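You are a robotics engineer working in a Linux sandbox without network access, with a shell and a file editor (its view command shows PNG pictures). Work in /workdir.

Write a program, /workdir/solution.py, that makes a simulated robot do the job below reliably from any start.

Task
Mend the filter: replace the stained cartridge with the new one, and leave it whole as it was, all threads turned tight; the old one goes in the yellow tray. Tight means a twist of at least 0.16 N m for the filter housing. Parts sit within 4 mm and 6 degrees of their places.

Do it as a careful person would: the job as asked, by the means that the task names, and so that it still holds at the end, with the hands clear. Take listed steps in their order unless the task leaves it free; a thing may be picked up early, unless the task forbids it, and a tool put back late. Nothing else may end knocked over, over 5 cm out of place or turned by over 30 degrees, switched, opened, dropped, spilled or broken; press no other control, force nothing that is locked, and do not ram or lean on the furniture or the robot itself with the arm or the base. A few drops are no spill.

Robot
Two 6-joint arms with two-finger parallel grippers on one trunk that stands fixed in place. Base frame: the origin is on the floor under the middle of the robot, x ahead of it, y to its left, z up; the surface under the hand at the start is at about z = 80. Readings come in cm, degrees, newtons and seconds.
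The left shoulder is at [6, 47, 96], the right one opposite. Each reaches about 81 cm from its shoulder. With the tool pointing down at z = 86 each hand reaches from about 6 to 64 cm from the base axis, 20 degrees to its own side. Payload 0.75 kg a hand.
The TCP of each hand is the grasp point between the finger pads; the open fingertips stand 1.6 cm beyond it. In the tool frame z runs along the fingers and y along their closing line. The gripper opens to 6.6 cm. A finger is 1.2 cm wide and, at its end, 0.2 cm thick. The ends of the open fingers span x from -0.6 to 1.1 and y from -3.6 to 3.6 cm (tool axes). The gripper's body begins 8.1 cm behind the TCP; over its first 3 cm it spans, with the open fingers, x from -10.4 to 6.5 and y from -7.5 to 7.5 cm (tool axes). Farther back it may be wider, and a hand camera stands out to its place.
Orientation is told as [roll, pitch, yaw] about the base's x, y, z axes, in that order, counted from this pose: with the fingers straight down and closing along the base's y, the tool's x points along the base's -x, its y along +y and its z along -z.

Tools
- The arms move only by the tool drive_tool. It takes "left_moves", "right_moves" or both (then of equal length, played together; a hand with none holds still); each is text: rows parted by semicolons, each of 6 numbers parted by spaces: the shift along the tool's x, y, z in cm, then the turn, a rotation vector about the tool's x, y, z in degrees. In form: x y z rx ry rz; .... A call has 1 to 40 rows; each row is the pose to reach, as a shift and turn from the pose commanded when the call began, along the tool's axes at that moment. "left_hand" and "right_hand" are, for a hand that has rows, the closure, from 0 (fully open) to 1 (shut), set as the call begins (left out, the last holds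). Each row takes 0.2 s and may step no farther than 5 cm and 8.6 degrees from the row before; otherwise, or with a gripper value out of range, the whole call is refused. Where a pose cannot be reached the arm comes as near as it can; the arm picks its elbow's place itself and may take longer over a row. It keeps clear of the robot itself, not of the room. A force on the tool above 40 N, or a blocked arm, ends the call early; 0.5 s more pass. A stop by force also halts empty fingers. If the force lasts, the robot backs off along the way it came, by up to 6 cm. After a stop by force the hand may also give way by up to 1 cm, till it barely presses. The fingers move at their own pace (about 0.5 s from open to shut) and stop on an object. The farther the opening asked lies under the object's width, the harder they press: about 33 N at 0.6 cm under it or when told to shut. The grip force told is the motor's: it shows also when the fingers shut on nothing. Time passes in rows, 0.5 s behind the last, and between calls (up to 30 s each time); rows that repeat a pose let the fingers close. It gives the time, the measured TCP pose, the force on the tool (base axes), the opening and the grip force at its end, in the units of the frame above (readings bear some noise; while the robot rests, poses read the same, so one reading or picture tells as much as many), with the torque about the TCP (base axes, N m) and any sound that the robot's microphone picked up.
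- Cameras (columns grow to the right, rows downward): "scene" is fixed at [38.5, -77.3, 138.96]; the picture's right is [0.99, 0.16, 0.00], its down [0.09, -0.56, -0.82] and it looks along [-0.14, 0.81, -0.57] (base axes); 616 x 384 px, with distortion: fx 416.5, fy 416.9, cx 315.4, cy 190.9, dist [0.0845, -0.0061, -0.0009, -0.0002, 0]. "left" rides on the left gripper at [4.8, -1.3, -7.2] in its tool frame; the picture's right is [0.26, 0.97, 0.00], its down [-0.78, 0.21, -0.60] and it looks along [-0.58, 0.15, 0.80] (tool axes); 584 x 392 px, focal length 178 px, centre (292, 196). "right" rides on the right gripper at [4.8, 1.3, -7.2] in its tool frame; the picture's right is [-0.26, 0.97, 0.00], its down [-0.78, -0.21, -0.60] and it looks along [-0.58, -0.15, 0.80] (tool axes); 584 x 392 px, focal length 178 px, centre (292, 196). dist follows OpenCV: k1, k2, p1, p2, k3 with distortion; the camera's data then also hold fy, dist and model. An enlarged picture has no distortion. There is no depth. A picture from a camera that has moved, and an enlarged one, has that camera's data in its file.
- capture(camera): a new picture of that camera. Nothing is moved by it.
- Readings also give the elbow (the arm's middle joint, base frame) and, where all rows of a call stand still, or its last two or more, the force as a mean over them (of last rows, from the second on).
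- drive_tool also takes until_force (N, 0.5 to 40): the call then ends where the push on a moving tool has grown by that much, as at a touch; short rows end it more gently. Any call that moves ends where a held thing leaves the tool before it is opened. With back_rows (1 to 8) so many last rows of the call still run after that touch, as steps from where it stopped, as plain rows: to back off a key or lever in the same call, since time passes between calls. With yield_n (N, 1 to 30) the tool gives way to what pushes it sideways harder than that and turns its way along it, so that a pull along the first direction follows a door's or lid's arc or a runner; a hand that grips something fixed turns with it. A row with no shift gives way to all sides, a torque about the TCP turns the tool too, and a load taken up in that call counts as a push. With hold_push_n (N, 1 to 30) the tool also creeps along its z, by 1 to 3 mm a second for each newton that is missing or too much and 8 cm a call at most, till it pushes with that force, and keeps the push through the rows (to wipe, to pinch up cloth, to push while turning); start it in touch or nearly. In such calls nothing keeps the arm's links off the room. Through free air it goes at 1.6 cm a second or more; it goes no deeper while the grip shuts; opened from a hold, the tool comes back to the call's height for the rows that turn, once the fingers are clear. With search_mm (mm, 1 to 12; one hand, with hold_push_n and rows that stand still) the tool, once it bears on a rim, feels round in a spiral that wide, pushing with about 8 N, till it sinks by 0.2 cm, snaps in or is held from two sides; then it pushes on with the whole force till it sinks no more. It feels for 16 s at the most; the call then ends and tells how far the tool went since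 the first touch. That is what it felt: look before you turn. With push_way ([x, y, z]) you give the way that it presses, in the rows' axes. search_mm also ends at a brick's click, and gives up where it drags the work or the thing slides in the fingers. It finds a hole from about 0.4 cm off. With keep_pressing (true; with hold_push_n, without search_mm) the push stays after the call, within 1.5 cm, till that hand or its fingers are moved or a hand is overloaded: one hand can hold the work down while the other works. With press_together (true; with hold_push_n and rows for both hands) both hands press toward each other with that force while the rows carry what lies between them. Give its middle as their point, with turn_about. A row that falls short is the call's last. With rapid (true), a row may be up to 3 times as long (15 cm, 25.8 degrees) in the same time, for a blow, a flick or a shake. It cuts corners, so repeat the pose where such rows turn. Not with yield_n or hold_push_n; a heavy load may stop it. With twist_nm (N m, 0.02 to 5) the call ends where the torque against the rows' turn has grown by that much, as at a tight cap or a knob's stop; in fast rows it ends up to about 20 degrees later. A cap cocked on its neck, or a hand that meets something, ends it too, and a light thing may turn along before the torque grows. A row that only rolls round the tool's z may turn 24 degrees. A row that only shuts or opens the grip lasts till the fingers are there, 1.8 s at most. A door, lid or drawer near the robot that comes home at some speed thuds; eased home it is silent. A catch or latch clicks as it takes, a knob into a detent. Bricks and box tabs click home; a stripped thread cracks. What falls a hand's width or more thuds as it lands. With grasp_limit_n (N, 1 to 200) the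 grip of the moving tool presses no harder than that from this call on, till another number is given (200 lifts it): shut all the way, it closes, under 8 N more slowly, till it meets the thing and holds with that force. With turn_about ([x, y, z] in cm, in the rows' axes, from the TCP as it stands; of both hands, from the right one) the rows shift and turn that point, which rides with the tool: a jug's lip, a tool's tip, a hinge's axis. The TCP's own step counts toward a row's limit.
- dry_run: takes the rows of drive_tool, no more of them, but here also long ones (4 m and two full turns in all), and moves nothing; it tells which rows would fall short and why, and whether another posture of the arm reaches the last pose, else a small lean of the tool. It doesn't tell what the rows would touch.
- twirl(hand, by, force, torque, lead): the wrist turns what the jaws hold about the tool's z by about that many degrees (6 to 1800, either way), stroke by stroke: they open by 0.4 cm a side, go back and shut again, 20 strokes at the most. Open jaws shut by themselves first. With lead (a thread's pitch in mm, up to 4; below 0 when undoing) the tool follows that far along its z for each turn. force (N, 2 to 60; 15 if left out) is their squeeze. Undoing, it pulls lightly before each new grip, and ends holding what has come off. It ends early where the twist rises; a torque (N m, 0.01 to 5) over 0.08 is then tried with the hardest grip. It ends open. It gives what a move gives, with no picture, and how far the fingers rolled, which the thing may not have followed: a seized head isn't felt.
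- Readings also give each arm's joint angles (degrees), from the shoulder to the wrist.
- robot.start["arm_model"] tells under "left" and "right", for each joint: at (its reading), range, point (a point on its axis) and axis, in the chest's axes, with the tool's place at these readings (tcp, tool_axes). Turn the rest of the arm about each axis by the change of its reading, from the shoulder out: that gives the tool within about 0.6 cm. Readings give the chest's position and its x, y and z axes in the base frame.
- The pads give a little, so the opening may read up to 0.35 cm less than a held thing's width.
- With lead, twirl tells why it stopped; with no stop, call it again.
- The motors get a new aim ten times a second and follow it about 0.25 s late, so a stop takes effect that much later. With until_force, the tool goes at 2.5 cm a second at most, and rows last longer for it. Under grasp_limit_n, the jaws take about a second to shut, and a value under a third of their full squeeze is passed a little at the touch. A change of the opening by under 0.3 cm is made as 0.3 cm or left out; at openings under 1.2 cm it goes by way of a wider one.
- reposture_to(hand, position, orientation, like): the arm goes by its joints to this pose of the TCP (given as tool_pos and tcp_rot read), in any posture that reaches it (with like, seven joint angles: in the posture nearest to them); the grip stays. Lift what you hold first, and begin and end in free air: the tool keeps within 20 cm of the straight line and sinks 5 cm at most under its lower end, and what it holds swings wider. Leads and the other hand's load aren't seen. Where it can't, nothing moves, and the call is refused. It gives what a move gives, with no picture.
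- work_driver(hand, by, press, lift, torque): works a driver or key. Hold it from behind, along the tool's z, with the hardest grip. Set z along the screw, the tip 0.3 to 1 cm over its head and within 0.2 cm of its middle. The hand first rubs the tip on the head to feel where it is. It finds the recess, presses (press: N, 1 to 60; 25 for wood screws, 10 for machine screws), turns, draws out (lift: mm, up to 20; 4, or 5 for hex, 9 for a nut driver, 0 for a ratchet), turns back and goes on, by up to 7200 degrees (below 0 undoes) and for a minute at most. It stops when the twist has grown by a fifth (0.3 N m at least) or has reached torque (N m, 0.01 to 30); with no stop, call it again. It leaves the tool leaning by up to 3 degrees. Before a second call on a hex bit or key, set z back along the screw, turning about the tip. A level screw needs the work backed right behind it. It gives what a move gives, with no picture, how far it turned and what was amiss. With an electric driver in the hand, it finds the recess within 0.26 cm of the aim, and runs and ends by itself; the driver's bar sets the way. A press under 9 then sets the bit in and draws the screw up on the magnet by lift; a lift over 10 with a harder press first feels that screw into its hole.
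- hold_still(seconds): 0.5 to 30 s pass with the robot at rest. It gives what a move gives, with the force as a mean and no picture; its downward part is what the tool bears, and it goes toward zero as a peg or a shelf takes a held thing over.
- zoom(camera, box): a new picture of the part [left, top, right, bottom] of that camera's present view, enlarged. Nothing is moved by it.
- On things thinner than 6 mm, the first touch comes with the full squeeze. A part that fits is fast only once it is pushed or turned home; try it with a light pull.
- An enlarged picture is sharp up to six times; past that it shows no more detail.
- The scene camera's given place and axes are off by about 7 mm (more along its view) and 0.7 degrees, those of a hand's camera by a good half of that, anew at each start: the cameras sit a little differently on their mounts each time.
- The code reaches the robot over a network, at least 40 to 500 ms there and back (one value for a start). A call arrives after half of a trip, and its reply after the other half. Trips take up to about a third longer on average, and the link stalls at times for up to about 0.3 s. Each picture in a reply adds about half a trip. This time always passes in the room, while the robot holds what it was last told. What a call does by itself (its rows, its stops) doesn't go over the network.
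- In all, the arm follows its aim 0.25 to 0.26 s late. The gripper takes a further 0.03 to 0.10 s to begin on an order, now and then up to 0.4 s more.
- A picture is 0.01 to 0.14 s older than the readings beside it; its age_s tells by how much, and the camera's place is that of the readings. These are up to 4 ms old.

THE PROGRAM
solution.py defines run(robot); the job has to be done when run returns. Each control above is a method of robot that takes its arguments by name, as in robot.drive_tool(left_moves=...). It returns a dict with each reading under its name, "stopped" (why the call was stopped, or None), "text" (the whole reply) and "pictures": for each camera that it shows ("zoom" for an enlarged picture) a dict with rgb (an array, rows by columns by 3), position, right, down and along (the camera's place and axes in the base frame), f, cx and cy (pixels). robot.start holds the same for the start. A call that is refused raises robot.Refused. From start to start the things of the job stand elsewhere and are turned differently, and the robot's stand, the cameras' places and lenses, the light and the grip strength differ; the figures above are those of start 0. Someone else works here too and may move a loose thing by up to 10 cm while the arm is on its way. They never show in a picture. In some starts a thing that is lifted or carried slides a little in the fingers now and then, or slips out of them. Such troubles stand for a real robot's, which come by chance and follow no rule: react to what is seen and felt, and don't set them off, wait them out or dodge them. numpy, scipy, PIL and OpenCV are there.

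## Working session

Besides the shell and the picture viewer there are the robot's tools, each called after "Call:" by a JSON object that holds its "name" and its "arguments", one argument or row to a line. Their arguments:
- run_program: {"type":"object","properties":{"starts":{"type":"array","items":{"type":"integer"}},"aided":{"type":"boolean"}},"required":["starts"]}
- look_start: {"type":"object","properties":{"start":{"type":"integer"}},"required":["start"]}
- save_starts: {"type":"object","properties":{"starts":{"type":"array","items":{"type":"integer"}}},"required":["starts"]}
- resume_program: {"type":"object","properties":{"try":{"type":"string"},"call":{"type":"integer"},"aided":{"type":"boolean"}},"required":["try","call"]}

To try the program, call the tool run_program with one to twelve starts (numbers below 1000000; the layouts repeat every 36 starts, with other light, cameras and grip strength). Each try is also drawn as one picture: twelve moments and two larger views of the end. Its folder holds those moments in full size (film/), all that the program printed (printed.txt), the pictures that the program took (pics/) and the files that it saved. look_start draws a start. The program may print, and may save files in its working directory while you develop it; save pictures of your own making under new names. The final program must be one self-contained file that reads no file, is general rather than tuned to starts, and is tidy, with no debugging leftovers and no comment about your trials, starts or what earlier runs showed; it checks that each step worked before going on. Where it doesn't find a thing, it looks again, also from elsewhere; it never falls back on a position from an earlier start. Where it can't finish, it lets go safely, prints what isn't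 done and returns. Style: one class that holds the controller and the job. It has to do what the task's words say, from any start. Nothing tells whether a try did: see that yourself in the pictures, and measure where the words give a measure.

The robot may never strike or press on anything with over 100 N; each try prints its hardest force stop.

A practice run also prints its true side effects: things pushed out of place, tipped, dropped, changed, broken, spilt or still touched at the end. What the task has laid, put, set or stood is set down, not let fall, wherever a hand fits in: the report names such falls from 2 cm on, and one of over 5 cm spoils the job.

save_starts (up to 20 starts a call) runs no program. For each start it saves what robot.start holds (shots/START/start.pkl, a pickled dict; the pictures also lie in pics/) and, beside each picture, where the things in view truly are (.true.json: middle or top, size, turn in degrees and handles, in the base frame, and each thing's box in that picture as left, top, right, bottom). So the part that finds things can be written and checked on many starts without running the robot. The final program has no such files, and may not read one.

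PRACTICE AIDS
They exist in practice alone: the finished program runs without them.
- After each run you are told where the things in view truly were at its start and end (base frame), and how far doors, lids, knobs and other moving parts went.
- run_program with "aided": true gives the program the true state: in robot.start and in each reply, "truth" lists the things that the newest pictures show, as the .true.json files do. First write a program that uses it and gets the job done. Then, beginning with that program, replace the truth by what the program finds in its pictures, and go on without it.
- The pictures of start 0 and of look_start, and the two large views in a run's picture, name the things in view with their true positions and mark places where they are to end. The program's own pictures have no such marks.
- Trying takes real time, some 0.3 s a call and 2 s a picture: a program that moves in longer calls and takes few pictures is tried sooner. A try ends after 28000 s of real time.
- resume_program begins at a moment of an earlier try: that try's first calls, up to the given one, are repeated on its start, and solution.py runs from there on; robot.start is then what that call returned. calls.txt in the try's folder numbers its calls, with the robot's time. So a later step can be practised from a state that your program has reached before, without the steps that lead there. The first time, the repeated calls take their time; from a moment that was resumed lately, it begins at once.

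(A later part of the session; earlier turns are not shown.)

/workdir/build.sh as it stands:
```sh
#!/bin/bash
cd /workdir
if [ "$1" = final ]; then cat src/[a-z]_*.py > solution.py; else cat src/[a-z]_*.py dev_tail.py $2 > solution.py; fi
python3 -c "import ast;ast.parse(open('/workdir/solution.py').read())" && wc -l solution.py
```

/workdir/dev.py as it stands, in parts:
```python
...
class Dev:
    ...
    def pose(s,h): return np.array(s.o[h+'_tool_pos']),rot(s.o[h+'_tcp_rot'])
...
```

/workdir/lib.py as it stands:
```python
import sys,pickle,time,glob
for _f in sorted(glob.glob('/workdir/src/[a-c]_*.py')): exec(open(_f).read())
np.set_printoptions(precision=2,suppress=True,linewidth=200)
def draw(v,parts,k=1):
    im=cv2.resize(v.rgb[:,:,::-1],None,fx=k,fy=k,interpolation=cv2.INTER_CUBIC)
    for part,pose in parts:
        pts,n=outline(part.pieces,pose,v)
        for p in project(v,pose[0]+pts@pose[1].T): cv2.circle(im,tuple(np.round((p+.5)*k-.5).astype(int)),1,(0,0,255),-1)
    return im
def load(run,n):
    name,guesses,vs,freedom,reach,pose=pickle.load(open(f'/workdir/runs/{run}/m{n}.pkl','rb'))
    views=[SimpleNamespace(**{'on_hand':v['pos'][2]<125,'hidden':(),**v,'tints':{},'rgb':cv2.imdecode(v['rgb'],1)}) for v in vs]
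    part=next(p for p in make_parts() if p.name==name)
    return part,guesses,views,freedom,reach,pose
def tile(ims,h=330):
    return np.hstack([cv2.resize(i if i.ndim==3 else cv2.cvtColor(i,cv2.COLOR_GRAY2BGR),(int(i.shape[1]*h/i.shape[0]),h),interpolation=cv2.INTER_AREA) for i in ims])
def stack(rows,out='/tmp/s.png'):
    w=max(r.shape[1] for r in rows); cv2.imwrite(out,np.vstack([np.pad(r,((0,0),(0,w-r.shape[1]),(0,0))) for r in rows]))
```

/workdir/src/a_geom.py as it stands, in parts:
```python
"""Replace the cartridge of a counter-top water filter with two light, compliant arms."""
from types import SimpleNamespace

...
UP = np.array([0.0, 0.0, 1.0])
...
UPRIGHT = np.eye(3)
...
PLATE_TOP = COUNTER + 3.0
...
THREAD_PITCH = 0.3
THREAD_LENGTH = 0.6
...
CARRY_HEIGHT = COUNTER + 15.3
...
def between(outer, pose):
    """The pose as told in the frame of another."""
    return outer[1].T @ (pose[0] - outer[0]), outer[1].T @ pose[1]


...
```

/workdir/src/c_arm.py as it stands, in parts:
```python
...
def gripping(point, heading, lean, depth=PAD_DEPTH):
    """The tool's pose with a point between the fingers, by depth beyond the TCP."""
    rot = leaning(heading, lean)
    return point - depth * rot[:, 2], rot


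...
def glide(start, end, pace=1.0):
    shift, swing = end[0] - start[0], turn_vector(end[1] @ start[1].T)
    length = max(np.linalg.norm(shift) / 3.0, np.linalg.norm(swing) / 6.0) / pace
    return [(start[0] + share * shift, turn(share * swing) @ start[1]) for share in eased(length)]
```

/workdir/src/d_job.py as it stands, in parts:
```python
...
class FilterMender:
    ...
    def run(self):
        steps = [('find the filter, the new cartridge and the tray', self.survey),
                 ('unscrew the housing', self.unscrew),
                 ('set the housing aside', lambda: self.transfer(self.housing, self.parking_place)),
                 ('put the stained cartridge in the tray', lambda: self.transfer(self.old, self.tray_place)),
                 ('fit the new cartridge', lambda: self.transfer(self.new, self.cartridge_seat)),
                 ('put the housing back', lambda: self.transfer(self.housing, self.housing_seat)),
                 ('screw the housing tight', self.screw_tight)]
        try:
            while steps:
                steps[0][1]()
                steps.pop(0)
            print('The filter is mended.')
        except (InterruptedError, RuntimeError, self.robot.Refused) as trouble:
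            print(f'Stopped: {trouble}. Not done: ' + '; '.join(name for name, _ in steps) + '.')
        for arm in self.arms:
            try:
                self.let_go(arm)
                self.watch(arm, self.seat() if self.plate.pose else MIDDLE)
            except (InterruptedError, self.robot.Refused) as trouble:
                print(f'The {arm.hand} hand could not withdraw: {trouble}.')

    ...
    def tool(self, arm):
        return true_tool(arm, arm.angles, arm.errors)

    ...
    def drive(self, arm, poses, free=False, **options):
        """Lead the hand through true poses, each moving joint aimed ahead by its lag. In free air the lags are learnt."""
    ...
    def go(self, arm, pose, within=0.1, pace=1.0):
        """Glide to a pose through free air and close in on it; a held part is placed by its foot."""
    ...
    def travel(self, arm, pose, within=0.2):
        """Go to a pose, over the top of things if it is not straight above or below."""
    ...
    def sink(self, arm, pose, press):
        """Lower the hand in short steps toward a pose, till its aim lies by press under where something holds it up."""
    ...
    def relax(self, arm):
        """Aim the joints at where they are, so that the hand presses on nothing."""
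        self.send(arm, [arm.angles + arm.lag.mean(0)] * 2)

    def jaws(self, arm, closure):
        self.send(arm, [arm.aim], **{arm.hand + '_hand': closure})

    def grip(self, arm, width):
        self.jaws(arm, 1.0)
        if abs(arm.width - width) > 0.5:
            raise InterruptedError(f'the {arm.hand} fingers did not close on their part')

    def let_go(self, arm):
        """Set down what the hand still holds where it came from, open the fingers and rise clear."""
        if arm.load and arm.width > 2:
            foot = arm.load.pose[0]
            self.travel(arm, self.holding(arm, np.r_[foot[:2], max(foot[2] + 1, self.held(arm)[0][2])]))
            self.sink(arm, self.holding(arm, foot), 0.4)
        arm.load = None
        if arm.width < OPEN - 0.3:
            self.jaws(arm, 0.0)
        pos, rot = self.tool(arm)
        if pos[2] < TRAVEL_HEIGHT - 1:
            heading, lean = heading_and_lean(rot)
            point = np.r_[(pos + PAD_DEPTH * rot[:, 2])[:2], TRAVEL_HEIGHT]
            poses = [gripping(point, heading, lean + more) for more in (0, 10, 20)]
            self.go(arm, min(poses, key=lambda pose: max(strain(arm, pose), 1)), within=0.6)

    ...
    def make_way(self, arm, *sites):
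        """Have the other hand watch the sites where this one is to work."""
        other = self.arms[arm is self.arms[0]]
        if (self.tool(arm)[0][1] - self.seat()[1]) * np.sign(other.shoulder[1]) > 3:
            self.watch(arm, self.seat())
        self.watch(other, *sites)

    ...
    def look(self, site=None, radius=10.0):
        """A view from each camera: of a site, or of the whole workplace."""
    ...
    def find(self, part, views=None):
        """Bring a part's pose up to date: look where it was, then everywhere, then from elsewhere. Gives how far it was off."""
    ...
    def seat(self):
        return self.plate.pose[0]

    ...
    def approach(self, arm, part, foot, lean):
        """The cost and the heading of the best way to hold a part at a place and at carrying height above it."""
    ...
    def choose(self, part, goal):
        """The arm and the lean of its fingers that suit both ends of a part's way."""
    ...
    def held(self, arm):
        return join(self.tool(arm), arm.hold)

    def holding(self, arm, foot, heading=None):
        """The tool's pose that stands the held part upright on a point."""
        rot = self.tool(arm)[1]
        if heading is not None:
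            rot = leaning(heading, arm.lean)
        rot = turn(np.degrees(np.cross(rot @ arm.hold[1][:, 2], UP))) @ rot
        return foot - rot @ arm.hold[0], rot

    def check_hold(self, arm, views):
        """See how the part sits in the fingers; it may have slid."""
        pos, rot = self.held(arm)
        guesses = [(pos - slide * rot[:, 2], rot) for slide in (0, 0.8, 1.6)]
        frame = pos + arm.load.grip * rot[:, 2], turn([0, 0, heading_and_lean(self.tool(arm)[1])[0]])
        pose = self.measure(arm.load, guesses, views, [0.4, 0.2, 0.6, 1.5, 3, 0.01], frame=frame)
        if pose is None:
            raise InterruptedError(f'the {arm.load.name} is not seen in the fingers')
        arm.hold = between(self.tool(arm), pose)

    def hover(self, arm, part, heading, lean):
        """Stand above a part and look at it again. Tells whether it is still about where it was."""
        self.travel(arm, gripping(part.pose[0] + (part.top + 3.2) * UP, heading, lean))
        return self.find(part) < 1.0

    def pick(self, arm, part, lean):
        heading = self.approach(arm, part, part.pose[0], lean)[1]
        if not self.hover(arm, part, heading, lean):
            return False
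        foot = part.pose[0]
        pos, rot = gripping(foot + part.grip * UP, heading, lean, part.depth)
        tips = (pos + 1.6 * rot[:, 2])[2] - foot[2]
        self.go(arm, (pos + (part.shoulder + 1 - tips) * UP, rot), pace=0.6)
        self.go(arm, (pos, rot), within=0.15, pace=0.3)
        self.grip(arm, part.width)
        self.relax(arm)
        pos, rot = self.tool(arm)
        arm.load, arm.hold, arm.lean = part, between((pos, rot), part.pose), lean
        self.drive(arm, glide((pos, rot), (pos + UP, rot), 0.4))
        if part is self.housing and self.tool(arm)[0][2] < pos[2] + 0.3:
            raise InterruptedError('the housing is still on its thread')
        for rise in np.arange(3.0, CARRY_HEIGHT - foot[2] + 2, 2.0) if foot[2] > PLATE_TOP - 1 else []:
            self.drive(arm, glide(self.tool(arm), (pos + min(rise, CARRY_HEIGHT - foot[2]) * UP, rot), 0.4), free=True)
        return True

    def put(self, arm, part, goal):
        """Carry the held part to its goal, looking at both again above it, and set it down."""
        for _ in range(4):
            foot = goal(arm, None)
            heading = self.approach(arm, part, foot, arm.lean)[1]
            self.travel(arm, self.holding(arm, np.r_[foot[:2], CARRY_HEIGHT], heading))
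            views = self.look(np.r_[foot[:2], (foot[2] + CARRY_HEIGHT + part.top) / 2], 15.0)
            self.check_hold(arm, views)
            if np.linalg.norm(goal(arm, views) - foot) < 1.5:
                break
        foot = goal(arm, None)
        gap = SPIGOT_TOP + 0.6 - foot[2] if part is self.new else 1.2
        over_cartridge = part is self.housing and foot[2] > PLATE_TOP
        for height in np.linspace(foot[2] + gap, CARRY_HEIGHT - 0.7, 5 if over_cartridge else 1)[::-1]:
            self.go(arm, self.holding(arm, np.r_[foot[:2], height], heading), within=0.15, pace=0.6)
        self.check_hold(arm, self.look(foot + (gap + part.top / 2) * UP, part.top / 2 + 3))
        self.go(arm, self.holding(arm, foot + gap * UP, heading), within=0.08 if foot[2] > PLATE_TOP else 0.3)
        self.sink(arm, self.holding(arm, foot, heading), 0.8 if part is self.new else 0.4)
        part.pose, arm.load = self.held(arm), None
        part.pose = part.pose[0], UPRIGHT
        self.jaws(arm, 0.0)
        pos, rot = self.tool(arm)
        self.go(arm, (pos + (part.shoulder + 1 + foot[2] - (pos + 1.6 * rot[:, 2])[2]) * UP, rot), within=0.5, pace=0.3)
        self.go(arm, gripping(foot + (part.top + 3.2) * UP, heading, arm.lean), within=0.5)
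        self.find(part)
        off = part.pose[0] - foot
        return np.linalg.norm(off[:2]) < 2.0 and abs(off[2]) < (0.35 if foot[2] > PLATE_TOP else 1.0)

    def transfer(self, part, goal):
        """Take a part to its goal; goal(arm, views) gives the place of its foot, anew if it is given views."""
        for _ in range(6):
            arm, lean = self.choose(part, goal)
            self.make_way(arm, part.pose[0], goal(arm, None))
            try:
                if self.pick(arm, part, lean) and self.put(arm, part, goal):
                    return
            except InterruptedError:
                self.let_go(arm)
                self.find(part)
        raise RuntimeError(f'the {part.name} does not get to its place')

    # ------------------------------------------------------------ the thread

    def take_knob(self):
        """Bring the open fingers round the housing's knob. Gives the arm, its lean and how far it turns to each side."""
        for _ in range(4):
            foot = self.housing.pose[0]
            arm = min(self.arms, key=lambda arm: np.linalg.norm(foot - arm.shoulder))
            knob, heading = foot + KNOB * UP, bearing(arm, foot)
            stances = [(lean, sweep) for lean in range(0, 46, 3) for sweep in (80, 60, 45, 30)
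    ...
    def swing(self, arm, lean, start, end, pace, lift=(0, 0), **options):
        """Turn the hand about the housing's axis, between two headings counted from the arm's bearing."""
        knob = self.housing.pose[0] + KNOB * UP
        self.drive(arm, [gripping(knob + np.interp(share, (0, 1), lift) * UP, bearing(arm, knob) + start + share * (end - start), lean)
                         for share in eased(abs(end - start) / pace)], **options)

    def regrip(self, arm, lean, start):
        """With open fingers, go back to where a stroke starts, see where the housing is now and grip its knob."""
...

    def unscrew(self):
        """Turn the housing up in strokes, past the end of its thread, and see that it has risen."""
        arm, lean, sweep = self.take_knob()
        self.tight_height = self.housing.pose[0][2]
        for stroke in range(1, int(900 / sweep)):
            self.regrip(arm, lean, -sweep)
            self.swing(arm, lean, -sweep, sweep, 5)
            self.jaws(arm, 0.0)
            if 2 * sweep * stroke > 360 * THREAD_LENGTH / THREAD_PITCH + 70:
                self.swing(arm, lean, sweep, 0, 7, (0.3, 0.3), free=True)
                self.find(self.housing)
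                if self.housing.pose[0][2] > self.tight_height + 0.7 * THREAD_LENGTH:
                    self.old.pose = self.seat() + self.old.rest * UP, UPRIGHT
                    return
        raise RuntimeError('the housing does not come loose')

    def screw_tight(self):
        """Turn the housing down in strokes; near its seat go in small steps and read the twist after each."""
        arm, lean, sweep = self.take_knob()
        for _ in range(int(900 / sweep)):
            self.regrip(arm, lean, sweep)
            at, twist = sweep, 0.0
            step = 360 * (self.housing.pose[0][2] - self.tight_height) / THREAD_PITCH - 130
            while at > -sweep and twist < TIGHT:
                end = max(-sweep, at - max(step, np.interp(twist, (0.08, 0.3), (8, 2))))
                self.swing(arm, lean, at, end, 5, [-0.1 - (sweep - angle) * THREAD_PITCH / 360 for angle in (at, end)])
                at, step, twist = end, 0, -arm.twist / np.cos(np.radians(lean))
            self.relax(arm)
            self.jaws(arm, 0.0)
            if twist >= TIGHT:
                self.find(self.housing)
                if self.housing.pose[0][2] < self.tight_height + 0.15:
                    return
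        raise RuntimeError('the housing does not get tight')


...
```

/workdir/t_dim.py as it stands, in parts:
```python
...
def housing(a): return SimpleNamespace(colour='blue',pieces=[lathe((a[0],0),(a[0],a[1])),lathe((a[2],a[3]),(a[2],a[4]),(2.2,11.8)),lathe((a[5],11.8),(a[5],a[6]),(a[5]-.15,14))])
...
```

```bash
cd /workdir && cat t_plan.py && python3 - <<'EOF'
import re
p='/workdir/src/d_job.py'
s=open(p).read()

s=s.replace("""                 ('unscrew the housing', self.unscrew),
                 ('set the housing aside', lambda: self.transfer(self.housing, self.parking_place)),
""","""                 ('unscrew the housing and set it aside', self.take_housing_off),
""")
s=s.replace("""        except (InterruptedError, RuntimeError, self.robot.Refused) as trouble:
            print(f'Stopped""","""        except Exception as trouble:
            print(f'Stopped""")
s=s.replace("""        if arm.load and arm.width > 2:
            foot = arm.load.pose[0]
            self.travel(arm, self.holding(arm, np.r_[foot[:2], max(foot[2] + 1, self.held(arm)[0][2])]))
            self.sink(arm, self.holding(arm, foot), 0.4)
        arm.load = None
""","""        for _ in range(3):
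            if arm.load and arm.width > 2:
                with suppress(InterruptedError):
                    foot = arm.load.pose[0]
                    self.travel(arm, self.holding(arm, np.r_[foot[:2], self.held(arm)[0][2]]))
                    self.sink(arm, self.holding(arm, foot), 0.4)
                    break
        arm.load = None
""")
s=s.replace("for slide in (0, 0.8, 1.6)]","for slide in np.arange(0, 4.1, 0.8)]")
old=s[s.index("    def pick(self"):s.index("    def put(self")]
new='''    def pick(self, arm, part, heading, lean):
        """From above a part, grip it and lift it to carrying height. Tells whether it came away."""
        foot = part.pose[0]
        pos, rot = gripping(foot + part.grip * UP, heading, lean, part.depth)
        tips = (pos + 1.6 * rot[:, 2])[2] - foot[2]
        self.go(arm, (pos + (part.shoulder + 1 - tips) * UP, rot), pace=0.6)
        self.go(arm, (pos, rot), within=0.15, pace=0.3)
        self.grip(arm, part.width)
        self.relax(arm)
        pos, rot = self.tool(arm)
        arm.load, arm.hold, arm.lean = part, between((pos, rot), part.pose), lean
        self.drive(arm, glide((pos, rot), (pos + UP, rot), 0.4))
        seated = foot[2] > PLATE_TOP - 1
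        if part is self.housing and seated and self.tool(arm)[0][2] < pos[2] + 0.3:
            self.let_go(arm)
            return False
        top = CARRY_HEIGHT - foot[2]
        for rise in np.r_[np.arange(3.0, top - 1 if seated else 0, 2.0), top]:
            self.drive(arm, glide(self.tool(arm), (pos + rise * UP, rot), 0.4 if seated else 0.8), free=True)
        self.check_hold(arm)
        return True

'''
s=s.replace(old,new)
s=s.replace('''    def check_hold(self, arm, views):
        """See how the part sits in the fingers; it may have slid."""
        pos, rot = self.held(arm)
''','''    def check_hold(self, arm, views=None):
        """See how the part sits in the fingers; it may have slid."""
        pos, rot = self.held(arm)
        views = views or self.look(pos + (arm.load.top / 2 - 1) * UP, arm.load.top / 2 + 4)
        pos, rot = self.held(arm)
''')
s=s.replace("self.check_hold(arm, self.look(foot + (gap + part.top / 2) * UP, part.top / 2 + 3))","self.check_hold(arm)")
old=s[s.index("    def transfer(self"):s.index("    # ------------------------------------------------------------ the thread")]
new='''    def transfer(self, part, goal):
        """Take a part to its goal; goal(arm, views) gives the place of its foot, anew if it is given views.

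        Tells whether it got there; it does not if it is the housing and hangs on its thread."""
        for _ in range(8):
            arm, lean = self.choose(part, goal)
            heading = self.approach(arm, part, part.pose[0], lean)[1]
            try:
                self.make_way(arm, part.pose[0], goal(arm, None))
                if not self.hover(arm, part, heading, lean):
                    continue
                if not self.pick(arm, part, heading, lean):
                    return False
                if self.put(arm, part, goal):
                    return True
            except InterruptedError:
                self.let_go(arm)
                self.find(part)
        raise RuntimeError(f'the {part.name} does not get to its place')

'''
s=s.replace(old,new)
old=s[s.index("    def unscrew(self"):s.index("    def screw_tight")]
new='''    def unscrew(self, angle):
        """Turn the housing up in strokes, by this angle at least, and see that it has risen."""
        arm, lean, sweep = self.take_knob()
        for stroke in range(1, int(900 / sweep)):
            self.regrip(arm, lean, -sweep)
            self.tight_height = self.tight_height or self.housing.pose[0][2]
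            self.swing(arm, lean, -sweep, sweep, 5)
            self.jaws(arm, 0.0)
            if 2 * sweep * stroke > angle:
                self.swing(arm, lean, sweep, 0, 7, (0.3, 0.3), free=True)
                self.find(self.housing)
                if self.housing.pose[0][2] > self.tight_height + 0.7 * THREAD_LENGTH:
                    return
        raise RuntimeError('the housing does not come loose')

    def take_housing_off(self):
        for angle in (360 * THREAD_LENGTH / THREAD_PITCH + 70, 180, 360):
            self.unscrew(angle)
            self.old.pose = self.seat() + self.old.rest * UP, UPRIGHT
            if self.transfer(self.housing, self.parking_place):
                return
        raise RuntimeError('the housing does not come off its thread')

'''
s=s.replace(old,new)
open(p,'w').write(s)
p='/workdir/src/a_geom.py'
s=open(p).read()
s=s.replace("from types import SimpleNamespace","from contextlib import suppress\nfrom types import SimpleNamespace")
open(p,'w').write(s)
EOF
python3 t_plan.py 2>&1 | tail -40
```

```text
exec(open('lib.py').read()); exec(open('src/d_job.py').read())
import json
seen=set()
for s in range(36):
    th={}
    for c in ('left','right','scene'):
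        for t in json.load(open(f'shots/{s}/pics/000_{c}.true.json'))['things']: th[t['name']]=t
    J=FilterMender(SimpleNamespace(start=pickle.load(open(f'shots/{s}/start.pkl','rb'))))
    H=np.r_[th['filter housing']['centre'][:2],83]; C=np.r_[th['cartridge']['centre'][:2],80]; I=UPRIGHT
    J.plate.pose=H,I; J.housing.pose=H+.6*UP,I; J.new.pose=C,I; J.tray.pose=H+[-1.5,-22.5,-3],I; J.old.pose=H+1.2*UP,I
    P=CHART_POINTS[...,:2]-H[:2]; box=lambda c,h:np.linalg.norm(np.maximum(np.abs(P-c)-h,0),axis=-1)
    J.bare=np.maximum(0,np.min([P[...,0]+10.5,-P[...,0]+23,P[...,1]+36,box([0,-2],[5.2,7.5]),box([-1.5,-22.5],[5.5,6.75])]+[np.linalg.norm(P-c[:2],axis=-1)-c[2] for c in([18,-2,5],[18.5,9,3.1],[17,17,3.5],[17.5,-31,5],[6.7,39,5.8],[*(C-H)[:2],2.2])],0)).astype(np.float32)
    out=[]
    for part,goal in ((J.housing,J.parking_place),(J.old,J.tray_place),(J.new,J.cartridge_seat),(J.housing,J.housing_seat)):
        arm,lean=J.choose(part,goal); g=goal(arm,None); a=[J.approach(arm,part,f,lean) for f in (part.pose[0],g)]
        out.append('%s%d(%+d,%+d|%d)'%(arm.hand[0],lean,a[0][1]-bearing(arm,part.pose[0]),a[1][1]-bearing(arm,g),a[0][0]+a[1][0])+(str((g-H)[:2].round().astype(int)) if goal==J.parking_place else ''))
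        part.pose=g,I
    print(s,H[:2],(C-H)[:2].round().astype(int),*out)
0 [41.5 -5. ] [-2 19] r15(+30,+49|8)[ 11 -20] r10(+30,+0|10) l25(+0,+0|8) r15(+49,+30|8)
1 [36.5 -5. ] [-2 17] r5(+14,-30|5)[ 11 -20] r10(+29,+0|9) l20(+0,+0|1) r5(-30,+14|5)
2 [36.5 10. ] [-3 19] l0(+0,+0|0)[-3 32] l35(-49,+15|17) l0(-49,+0|5) l0(+0,+0|0)
3 [36.5 10. ] [ 2 20] l0(+0,+0|0)[-3 32] l35(-50,+15|17) l0(-29,+0|3) l0(+0,+0|0)
4 [36.5 -5. ] [ 5 12] r5(+15,-30|5)[ 11 -20] r10(+30,+0|9) l20(+0,+0|1) r5(-30,+15|5)
5 [36.5  0. ] [-4 20] l15(+0,+0|1)[ 6 12] r10(+15,+0|11) l15(+0,+15|3) l15(+0,+0|1)
6 [36.5  0. ] [-2 16] l15(+0,+0|1)[-2 29] r10(+15,+0|11) l10(+50,+0|7) l15(+0,+0|1)
7 [36.5  0. ] [ 5 20] l15(+0,+0|1)[-2 31] r10(+14,+0|11) l10(+70,+0|11) l15(+0,+0|1)
8 [41.5  5. ] [-4 10] l15(+0,+0|0)[-2 24] r40(-50,-70|21) l5(+30,+0|9) l15(+0,+0|0)
9 [46.5 10. ] [ 2 11] l15(+0,+0|0)[-2 24] l50(+50,+15|22) l5(-30,+0|7) l15(+0,+0|0)
10 [46.5 -5. ] [ 2 16] r25(+29,+50|9)[ 11 -20] r15(+29,+0|16) l35(-50,+0|5) r25(+50,+29|9)
11 [36.5 -5. ] [ 7 14] r5(+15,-30|5)[ 11 -20] r10(+30,+0|9) l20(+0,+0|1) r5(-30,+15|5)
12 [41.5 10. ] [ 3 18] l0(+0,+0|4)[-2 30] l45(-70,+15|14) l0(-30,+0|3) l0(+0,+0|4)
13 [41.5 -5. ] [-5 20] r15(+30,+50|8)[ 11 -20] r10(+30,+0|10) l30(+50,+0|5) r15(+50,+30|8)
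14 [41.5 -5. ] [ 6 15] r15(+30,+50|8)[ 11 -20] r10(+30,+0|10) l25(+0,+0|6) r15(+50,+30|8)
15 [36.5  0. ] [-1 14] l15(+0,+0|1)[-2 27] r10(+15,+0|11) l10(+50,+0|7) l15(+0,+0|1)
16 [46.5 -5. ] [-7 14] r25(+30,+50|9)[ 11 -20] r15(+30,+0|16) r35(+0,-50|5) r25(+50,+30|9)
17 [36.5 -5. ] [ 7 14] r5(+14,-30|5)[ 11 -20] r10(+29,+0|9) l20(+0,+0|1) r5(-30,+14|5)
18 [ 36.5 -10. ] [-4 10] r0(+15,-15|4)[ 11 -20] r10(+30,+0|10) r5(+0,+30|3) r0(-15,+15|4)
19 [36.5  0. ] [ 6 12] l15(+0,+0|1)[-2 22] r10(+15,+0|11) l10(-15,+0|14) l15(+0,+0|1)
20 [41.5  5. ] [-6 13] l15(+0,+0|0)[-2 25] r45(-50,+70|12) l10(+30,+0|6) l15(+0,+0|0)
21 [41.5  5. ] [ 6 12] l15(+0,+0|0)[-2 22] r45(-50,-70|12) l5(-15,+0|7) l15(+0,+0|0)
22 [36.5 -5. ] [ 6 16] r5(+14,-30|5)[ 11 -20] r10(+29,+0|9) l20(+0,+0|1) r5(-30,+14|5)
23 [41.5  5. ] [ 1 25] l15(+0,+0|0)[-2 14] r45(-50,+70|12) l5(+15,+0|21) l15(+0,+0|0)
24 [41.5 10. ] [-6 21] l0(+0,+0|4)[ 4 13] l40(+50,+15|20) l0(+70,+0|9) l0(+0,+0|4)
25 [41.5 -5. ] [-2 20] r15(+30,+50|8)[ 11 -20] r10(+30,+0|10) l25(+0,+0|9) r15(+50,+30|8)
26 [41.5  5. ] [ 0 14] l15(+0,+0|0)[-2 27] r45(-50,-70|12) l5(-30,+0|10) l15(+0,+0|0)
27 [41.5 -5. ] [ 7 17] r15(+30,+50|8)[ 11 -20] r10(+30,+0|10) l25(+0,+0|6) r15(+50,+30|8)
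28 [36.5  0. ] [-2 14] l15(+0,+0|1)[-2 28] r10(+14,+0|11) l10(+50,+0|6) l15(+0,+0|1)
29 [36.5 -5. ] [-1 18] r5(+15,-30|5)[ 11 -20] r10(+30,+0|9) l20(+0,+0|1) r5(-30,+15|5)
30 [46.5 10. ] [-2 16] l15(+0,+0|0)[-2 28] l50(+50,+15|22) l5(+30,+0|12) l15(+0,+0|0)
31 [36.5  0. ] [-4 16] l15(+0,+0|1)[-2 28] r10(+15,+0|11) l10(+50,+0|10) l15(+0,+0|1)
32 [46.5 10. ] [ 6 13] l15(+0,+0|0)[-2 22] l50(+50,+15|23) l5(-14,+0|7) l15(+0,+0|0)
33 [36.5  5. ] [ 1 12] l5(+0,+0|0)[-2 25] r20(+15,+0|26) l0(-15,+0|1) l5(+0,+0|0)
34 [36.5  0. ] [-2 17] l15(+0,+0|1)[-2 30] r10(+15,+0|11) l10(+50,+0|7) l15(+0,+0|1)
35 [36.5  5. ] [ 2 22] l5(+0,+0|0)[ 9 11] r20(+15,+0|26) l0(+70,+0|14) l5(+0,+0|0)
```

```bash
cd /workdir && sed -i 's/^CARRY_HEIGHT = .*/CARRY_HEIGHT = COUNTER + 16.5/' src/a_geom.py && python3 t_plan.py 2>&1 | sed -n '1,3p;9,13p;17p;21p;25p;34p'
```

```text
0 [41.5 -5. ] [-2 19] r15(+30,+49|11)[ 11 -20] r10(+30,+0|11) l30(-50,+0|5) r15(+49,+30|11)
1 [36.5 -5. ] [-2 17] r5(+14,-30|7)[ 11 -20] r10(+29,+0|9) l20(+0,+0|4) r5(-30,+14|7)
2 [36.5 10. ] [-3 19] l0(+0,+0|0)[-3 32] l40(+50,+15|13) l0(-49,+0|5) l0(+0,+0|0)
8 [41.5  5. ] [-4 10] l15(+0,+0|0)[-2 24] r45(-50,-70|18) l10(+30,+0|5) l15(+0,+0|0)
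9 [46.5 10. ] [ 2 11] l15(+0,+0|0)[-2 24] l50(+50,+15|22) l10(+50,+0|6) l15(+0,+0|0)
10 [46.5 -5. ] [ 2 16] r30(+29,+50|10)[ 11 -20] r25(-50,+30|11) l35(-50,+0|7) r30(+50,+29|10)
11 [36.5 -5. ] [ 7 14] r5(+15,-30|7)[ 11 -20] r10(+30,+0|9) l25(+0,+0|0) r5(-30,+15|7)
12 [41.5 10. ] [ 3 18] l5(+0,+0|0)[-2 30] l45(-70,+15|14) l0(-30,+0|3) l5(+0,+0|0)
16 [46.5 -5. ] [-7 14] r30(+30,+50|10)[ 11 -20] r25(-50,-30|11) r35(+0,-50|5) r30(+50,+30|10)
20 [41.5  5. ] [-6 13] l15(+0,+0|0)[-2 25] r45(-50,+70|14) l10(+30,+0|6) l15(+0,+0|0)
24 [41.5 10. ] [-6 21] l5(+0,+0|0)[ 4 13] l45(+50,+15|16) l0(+70,+0|9) l5(+0,+0|0)
33 [36.5  5. ] [ 1 12] l5(+0,+0|2)[-2 25] r20(+15,+0|30) l0(-15,+0|2) l5(+0,+0|2)
```

```bash
cd /workdir && ./build.sh
```

```text
1283 solution.py
```

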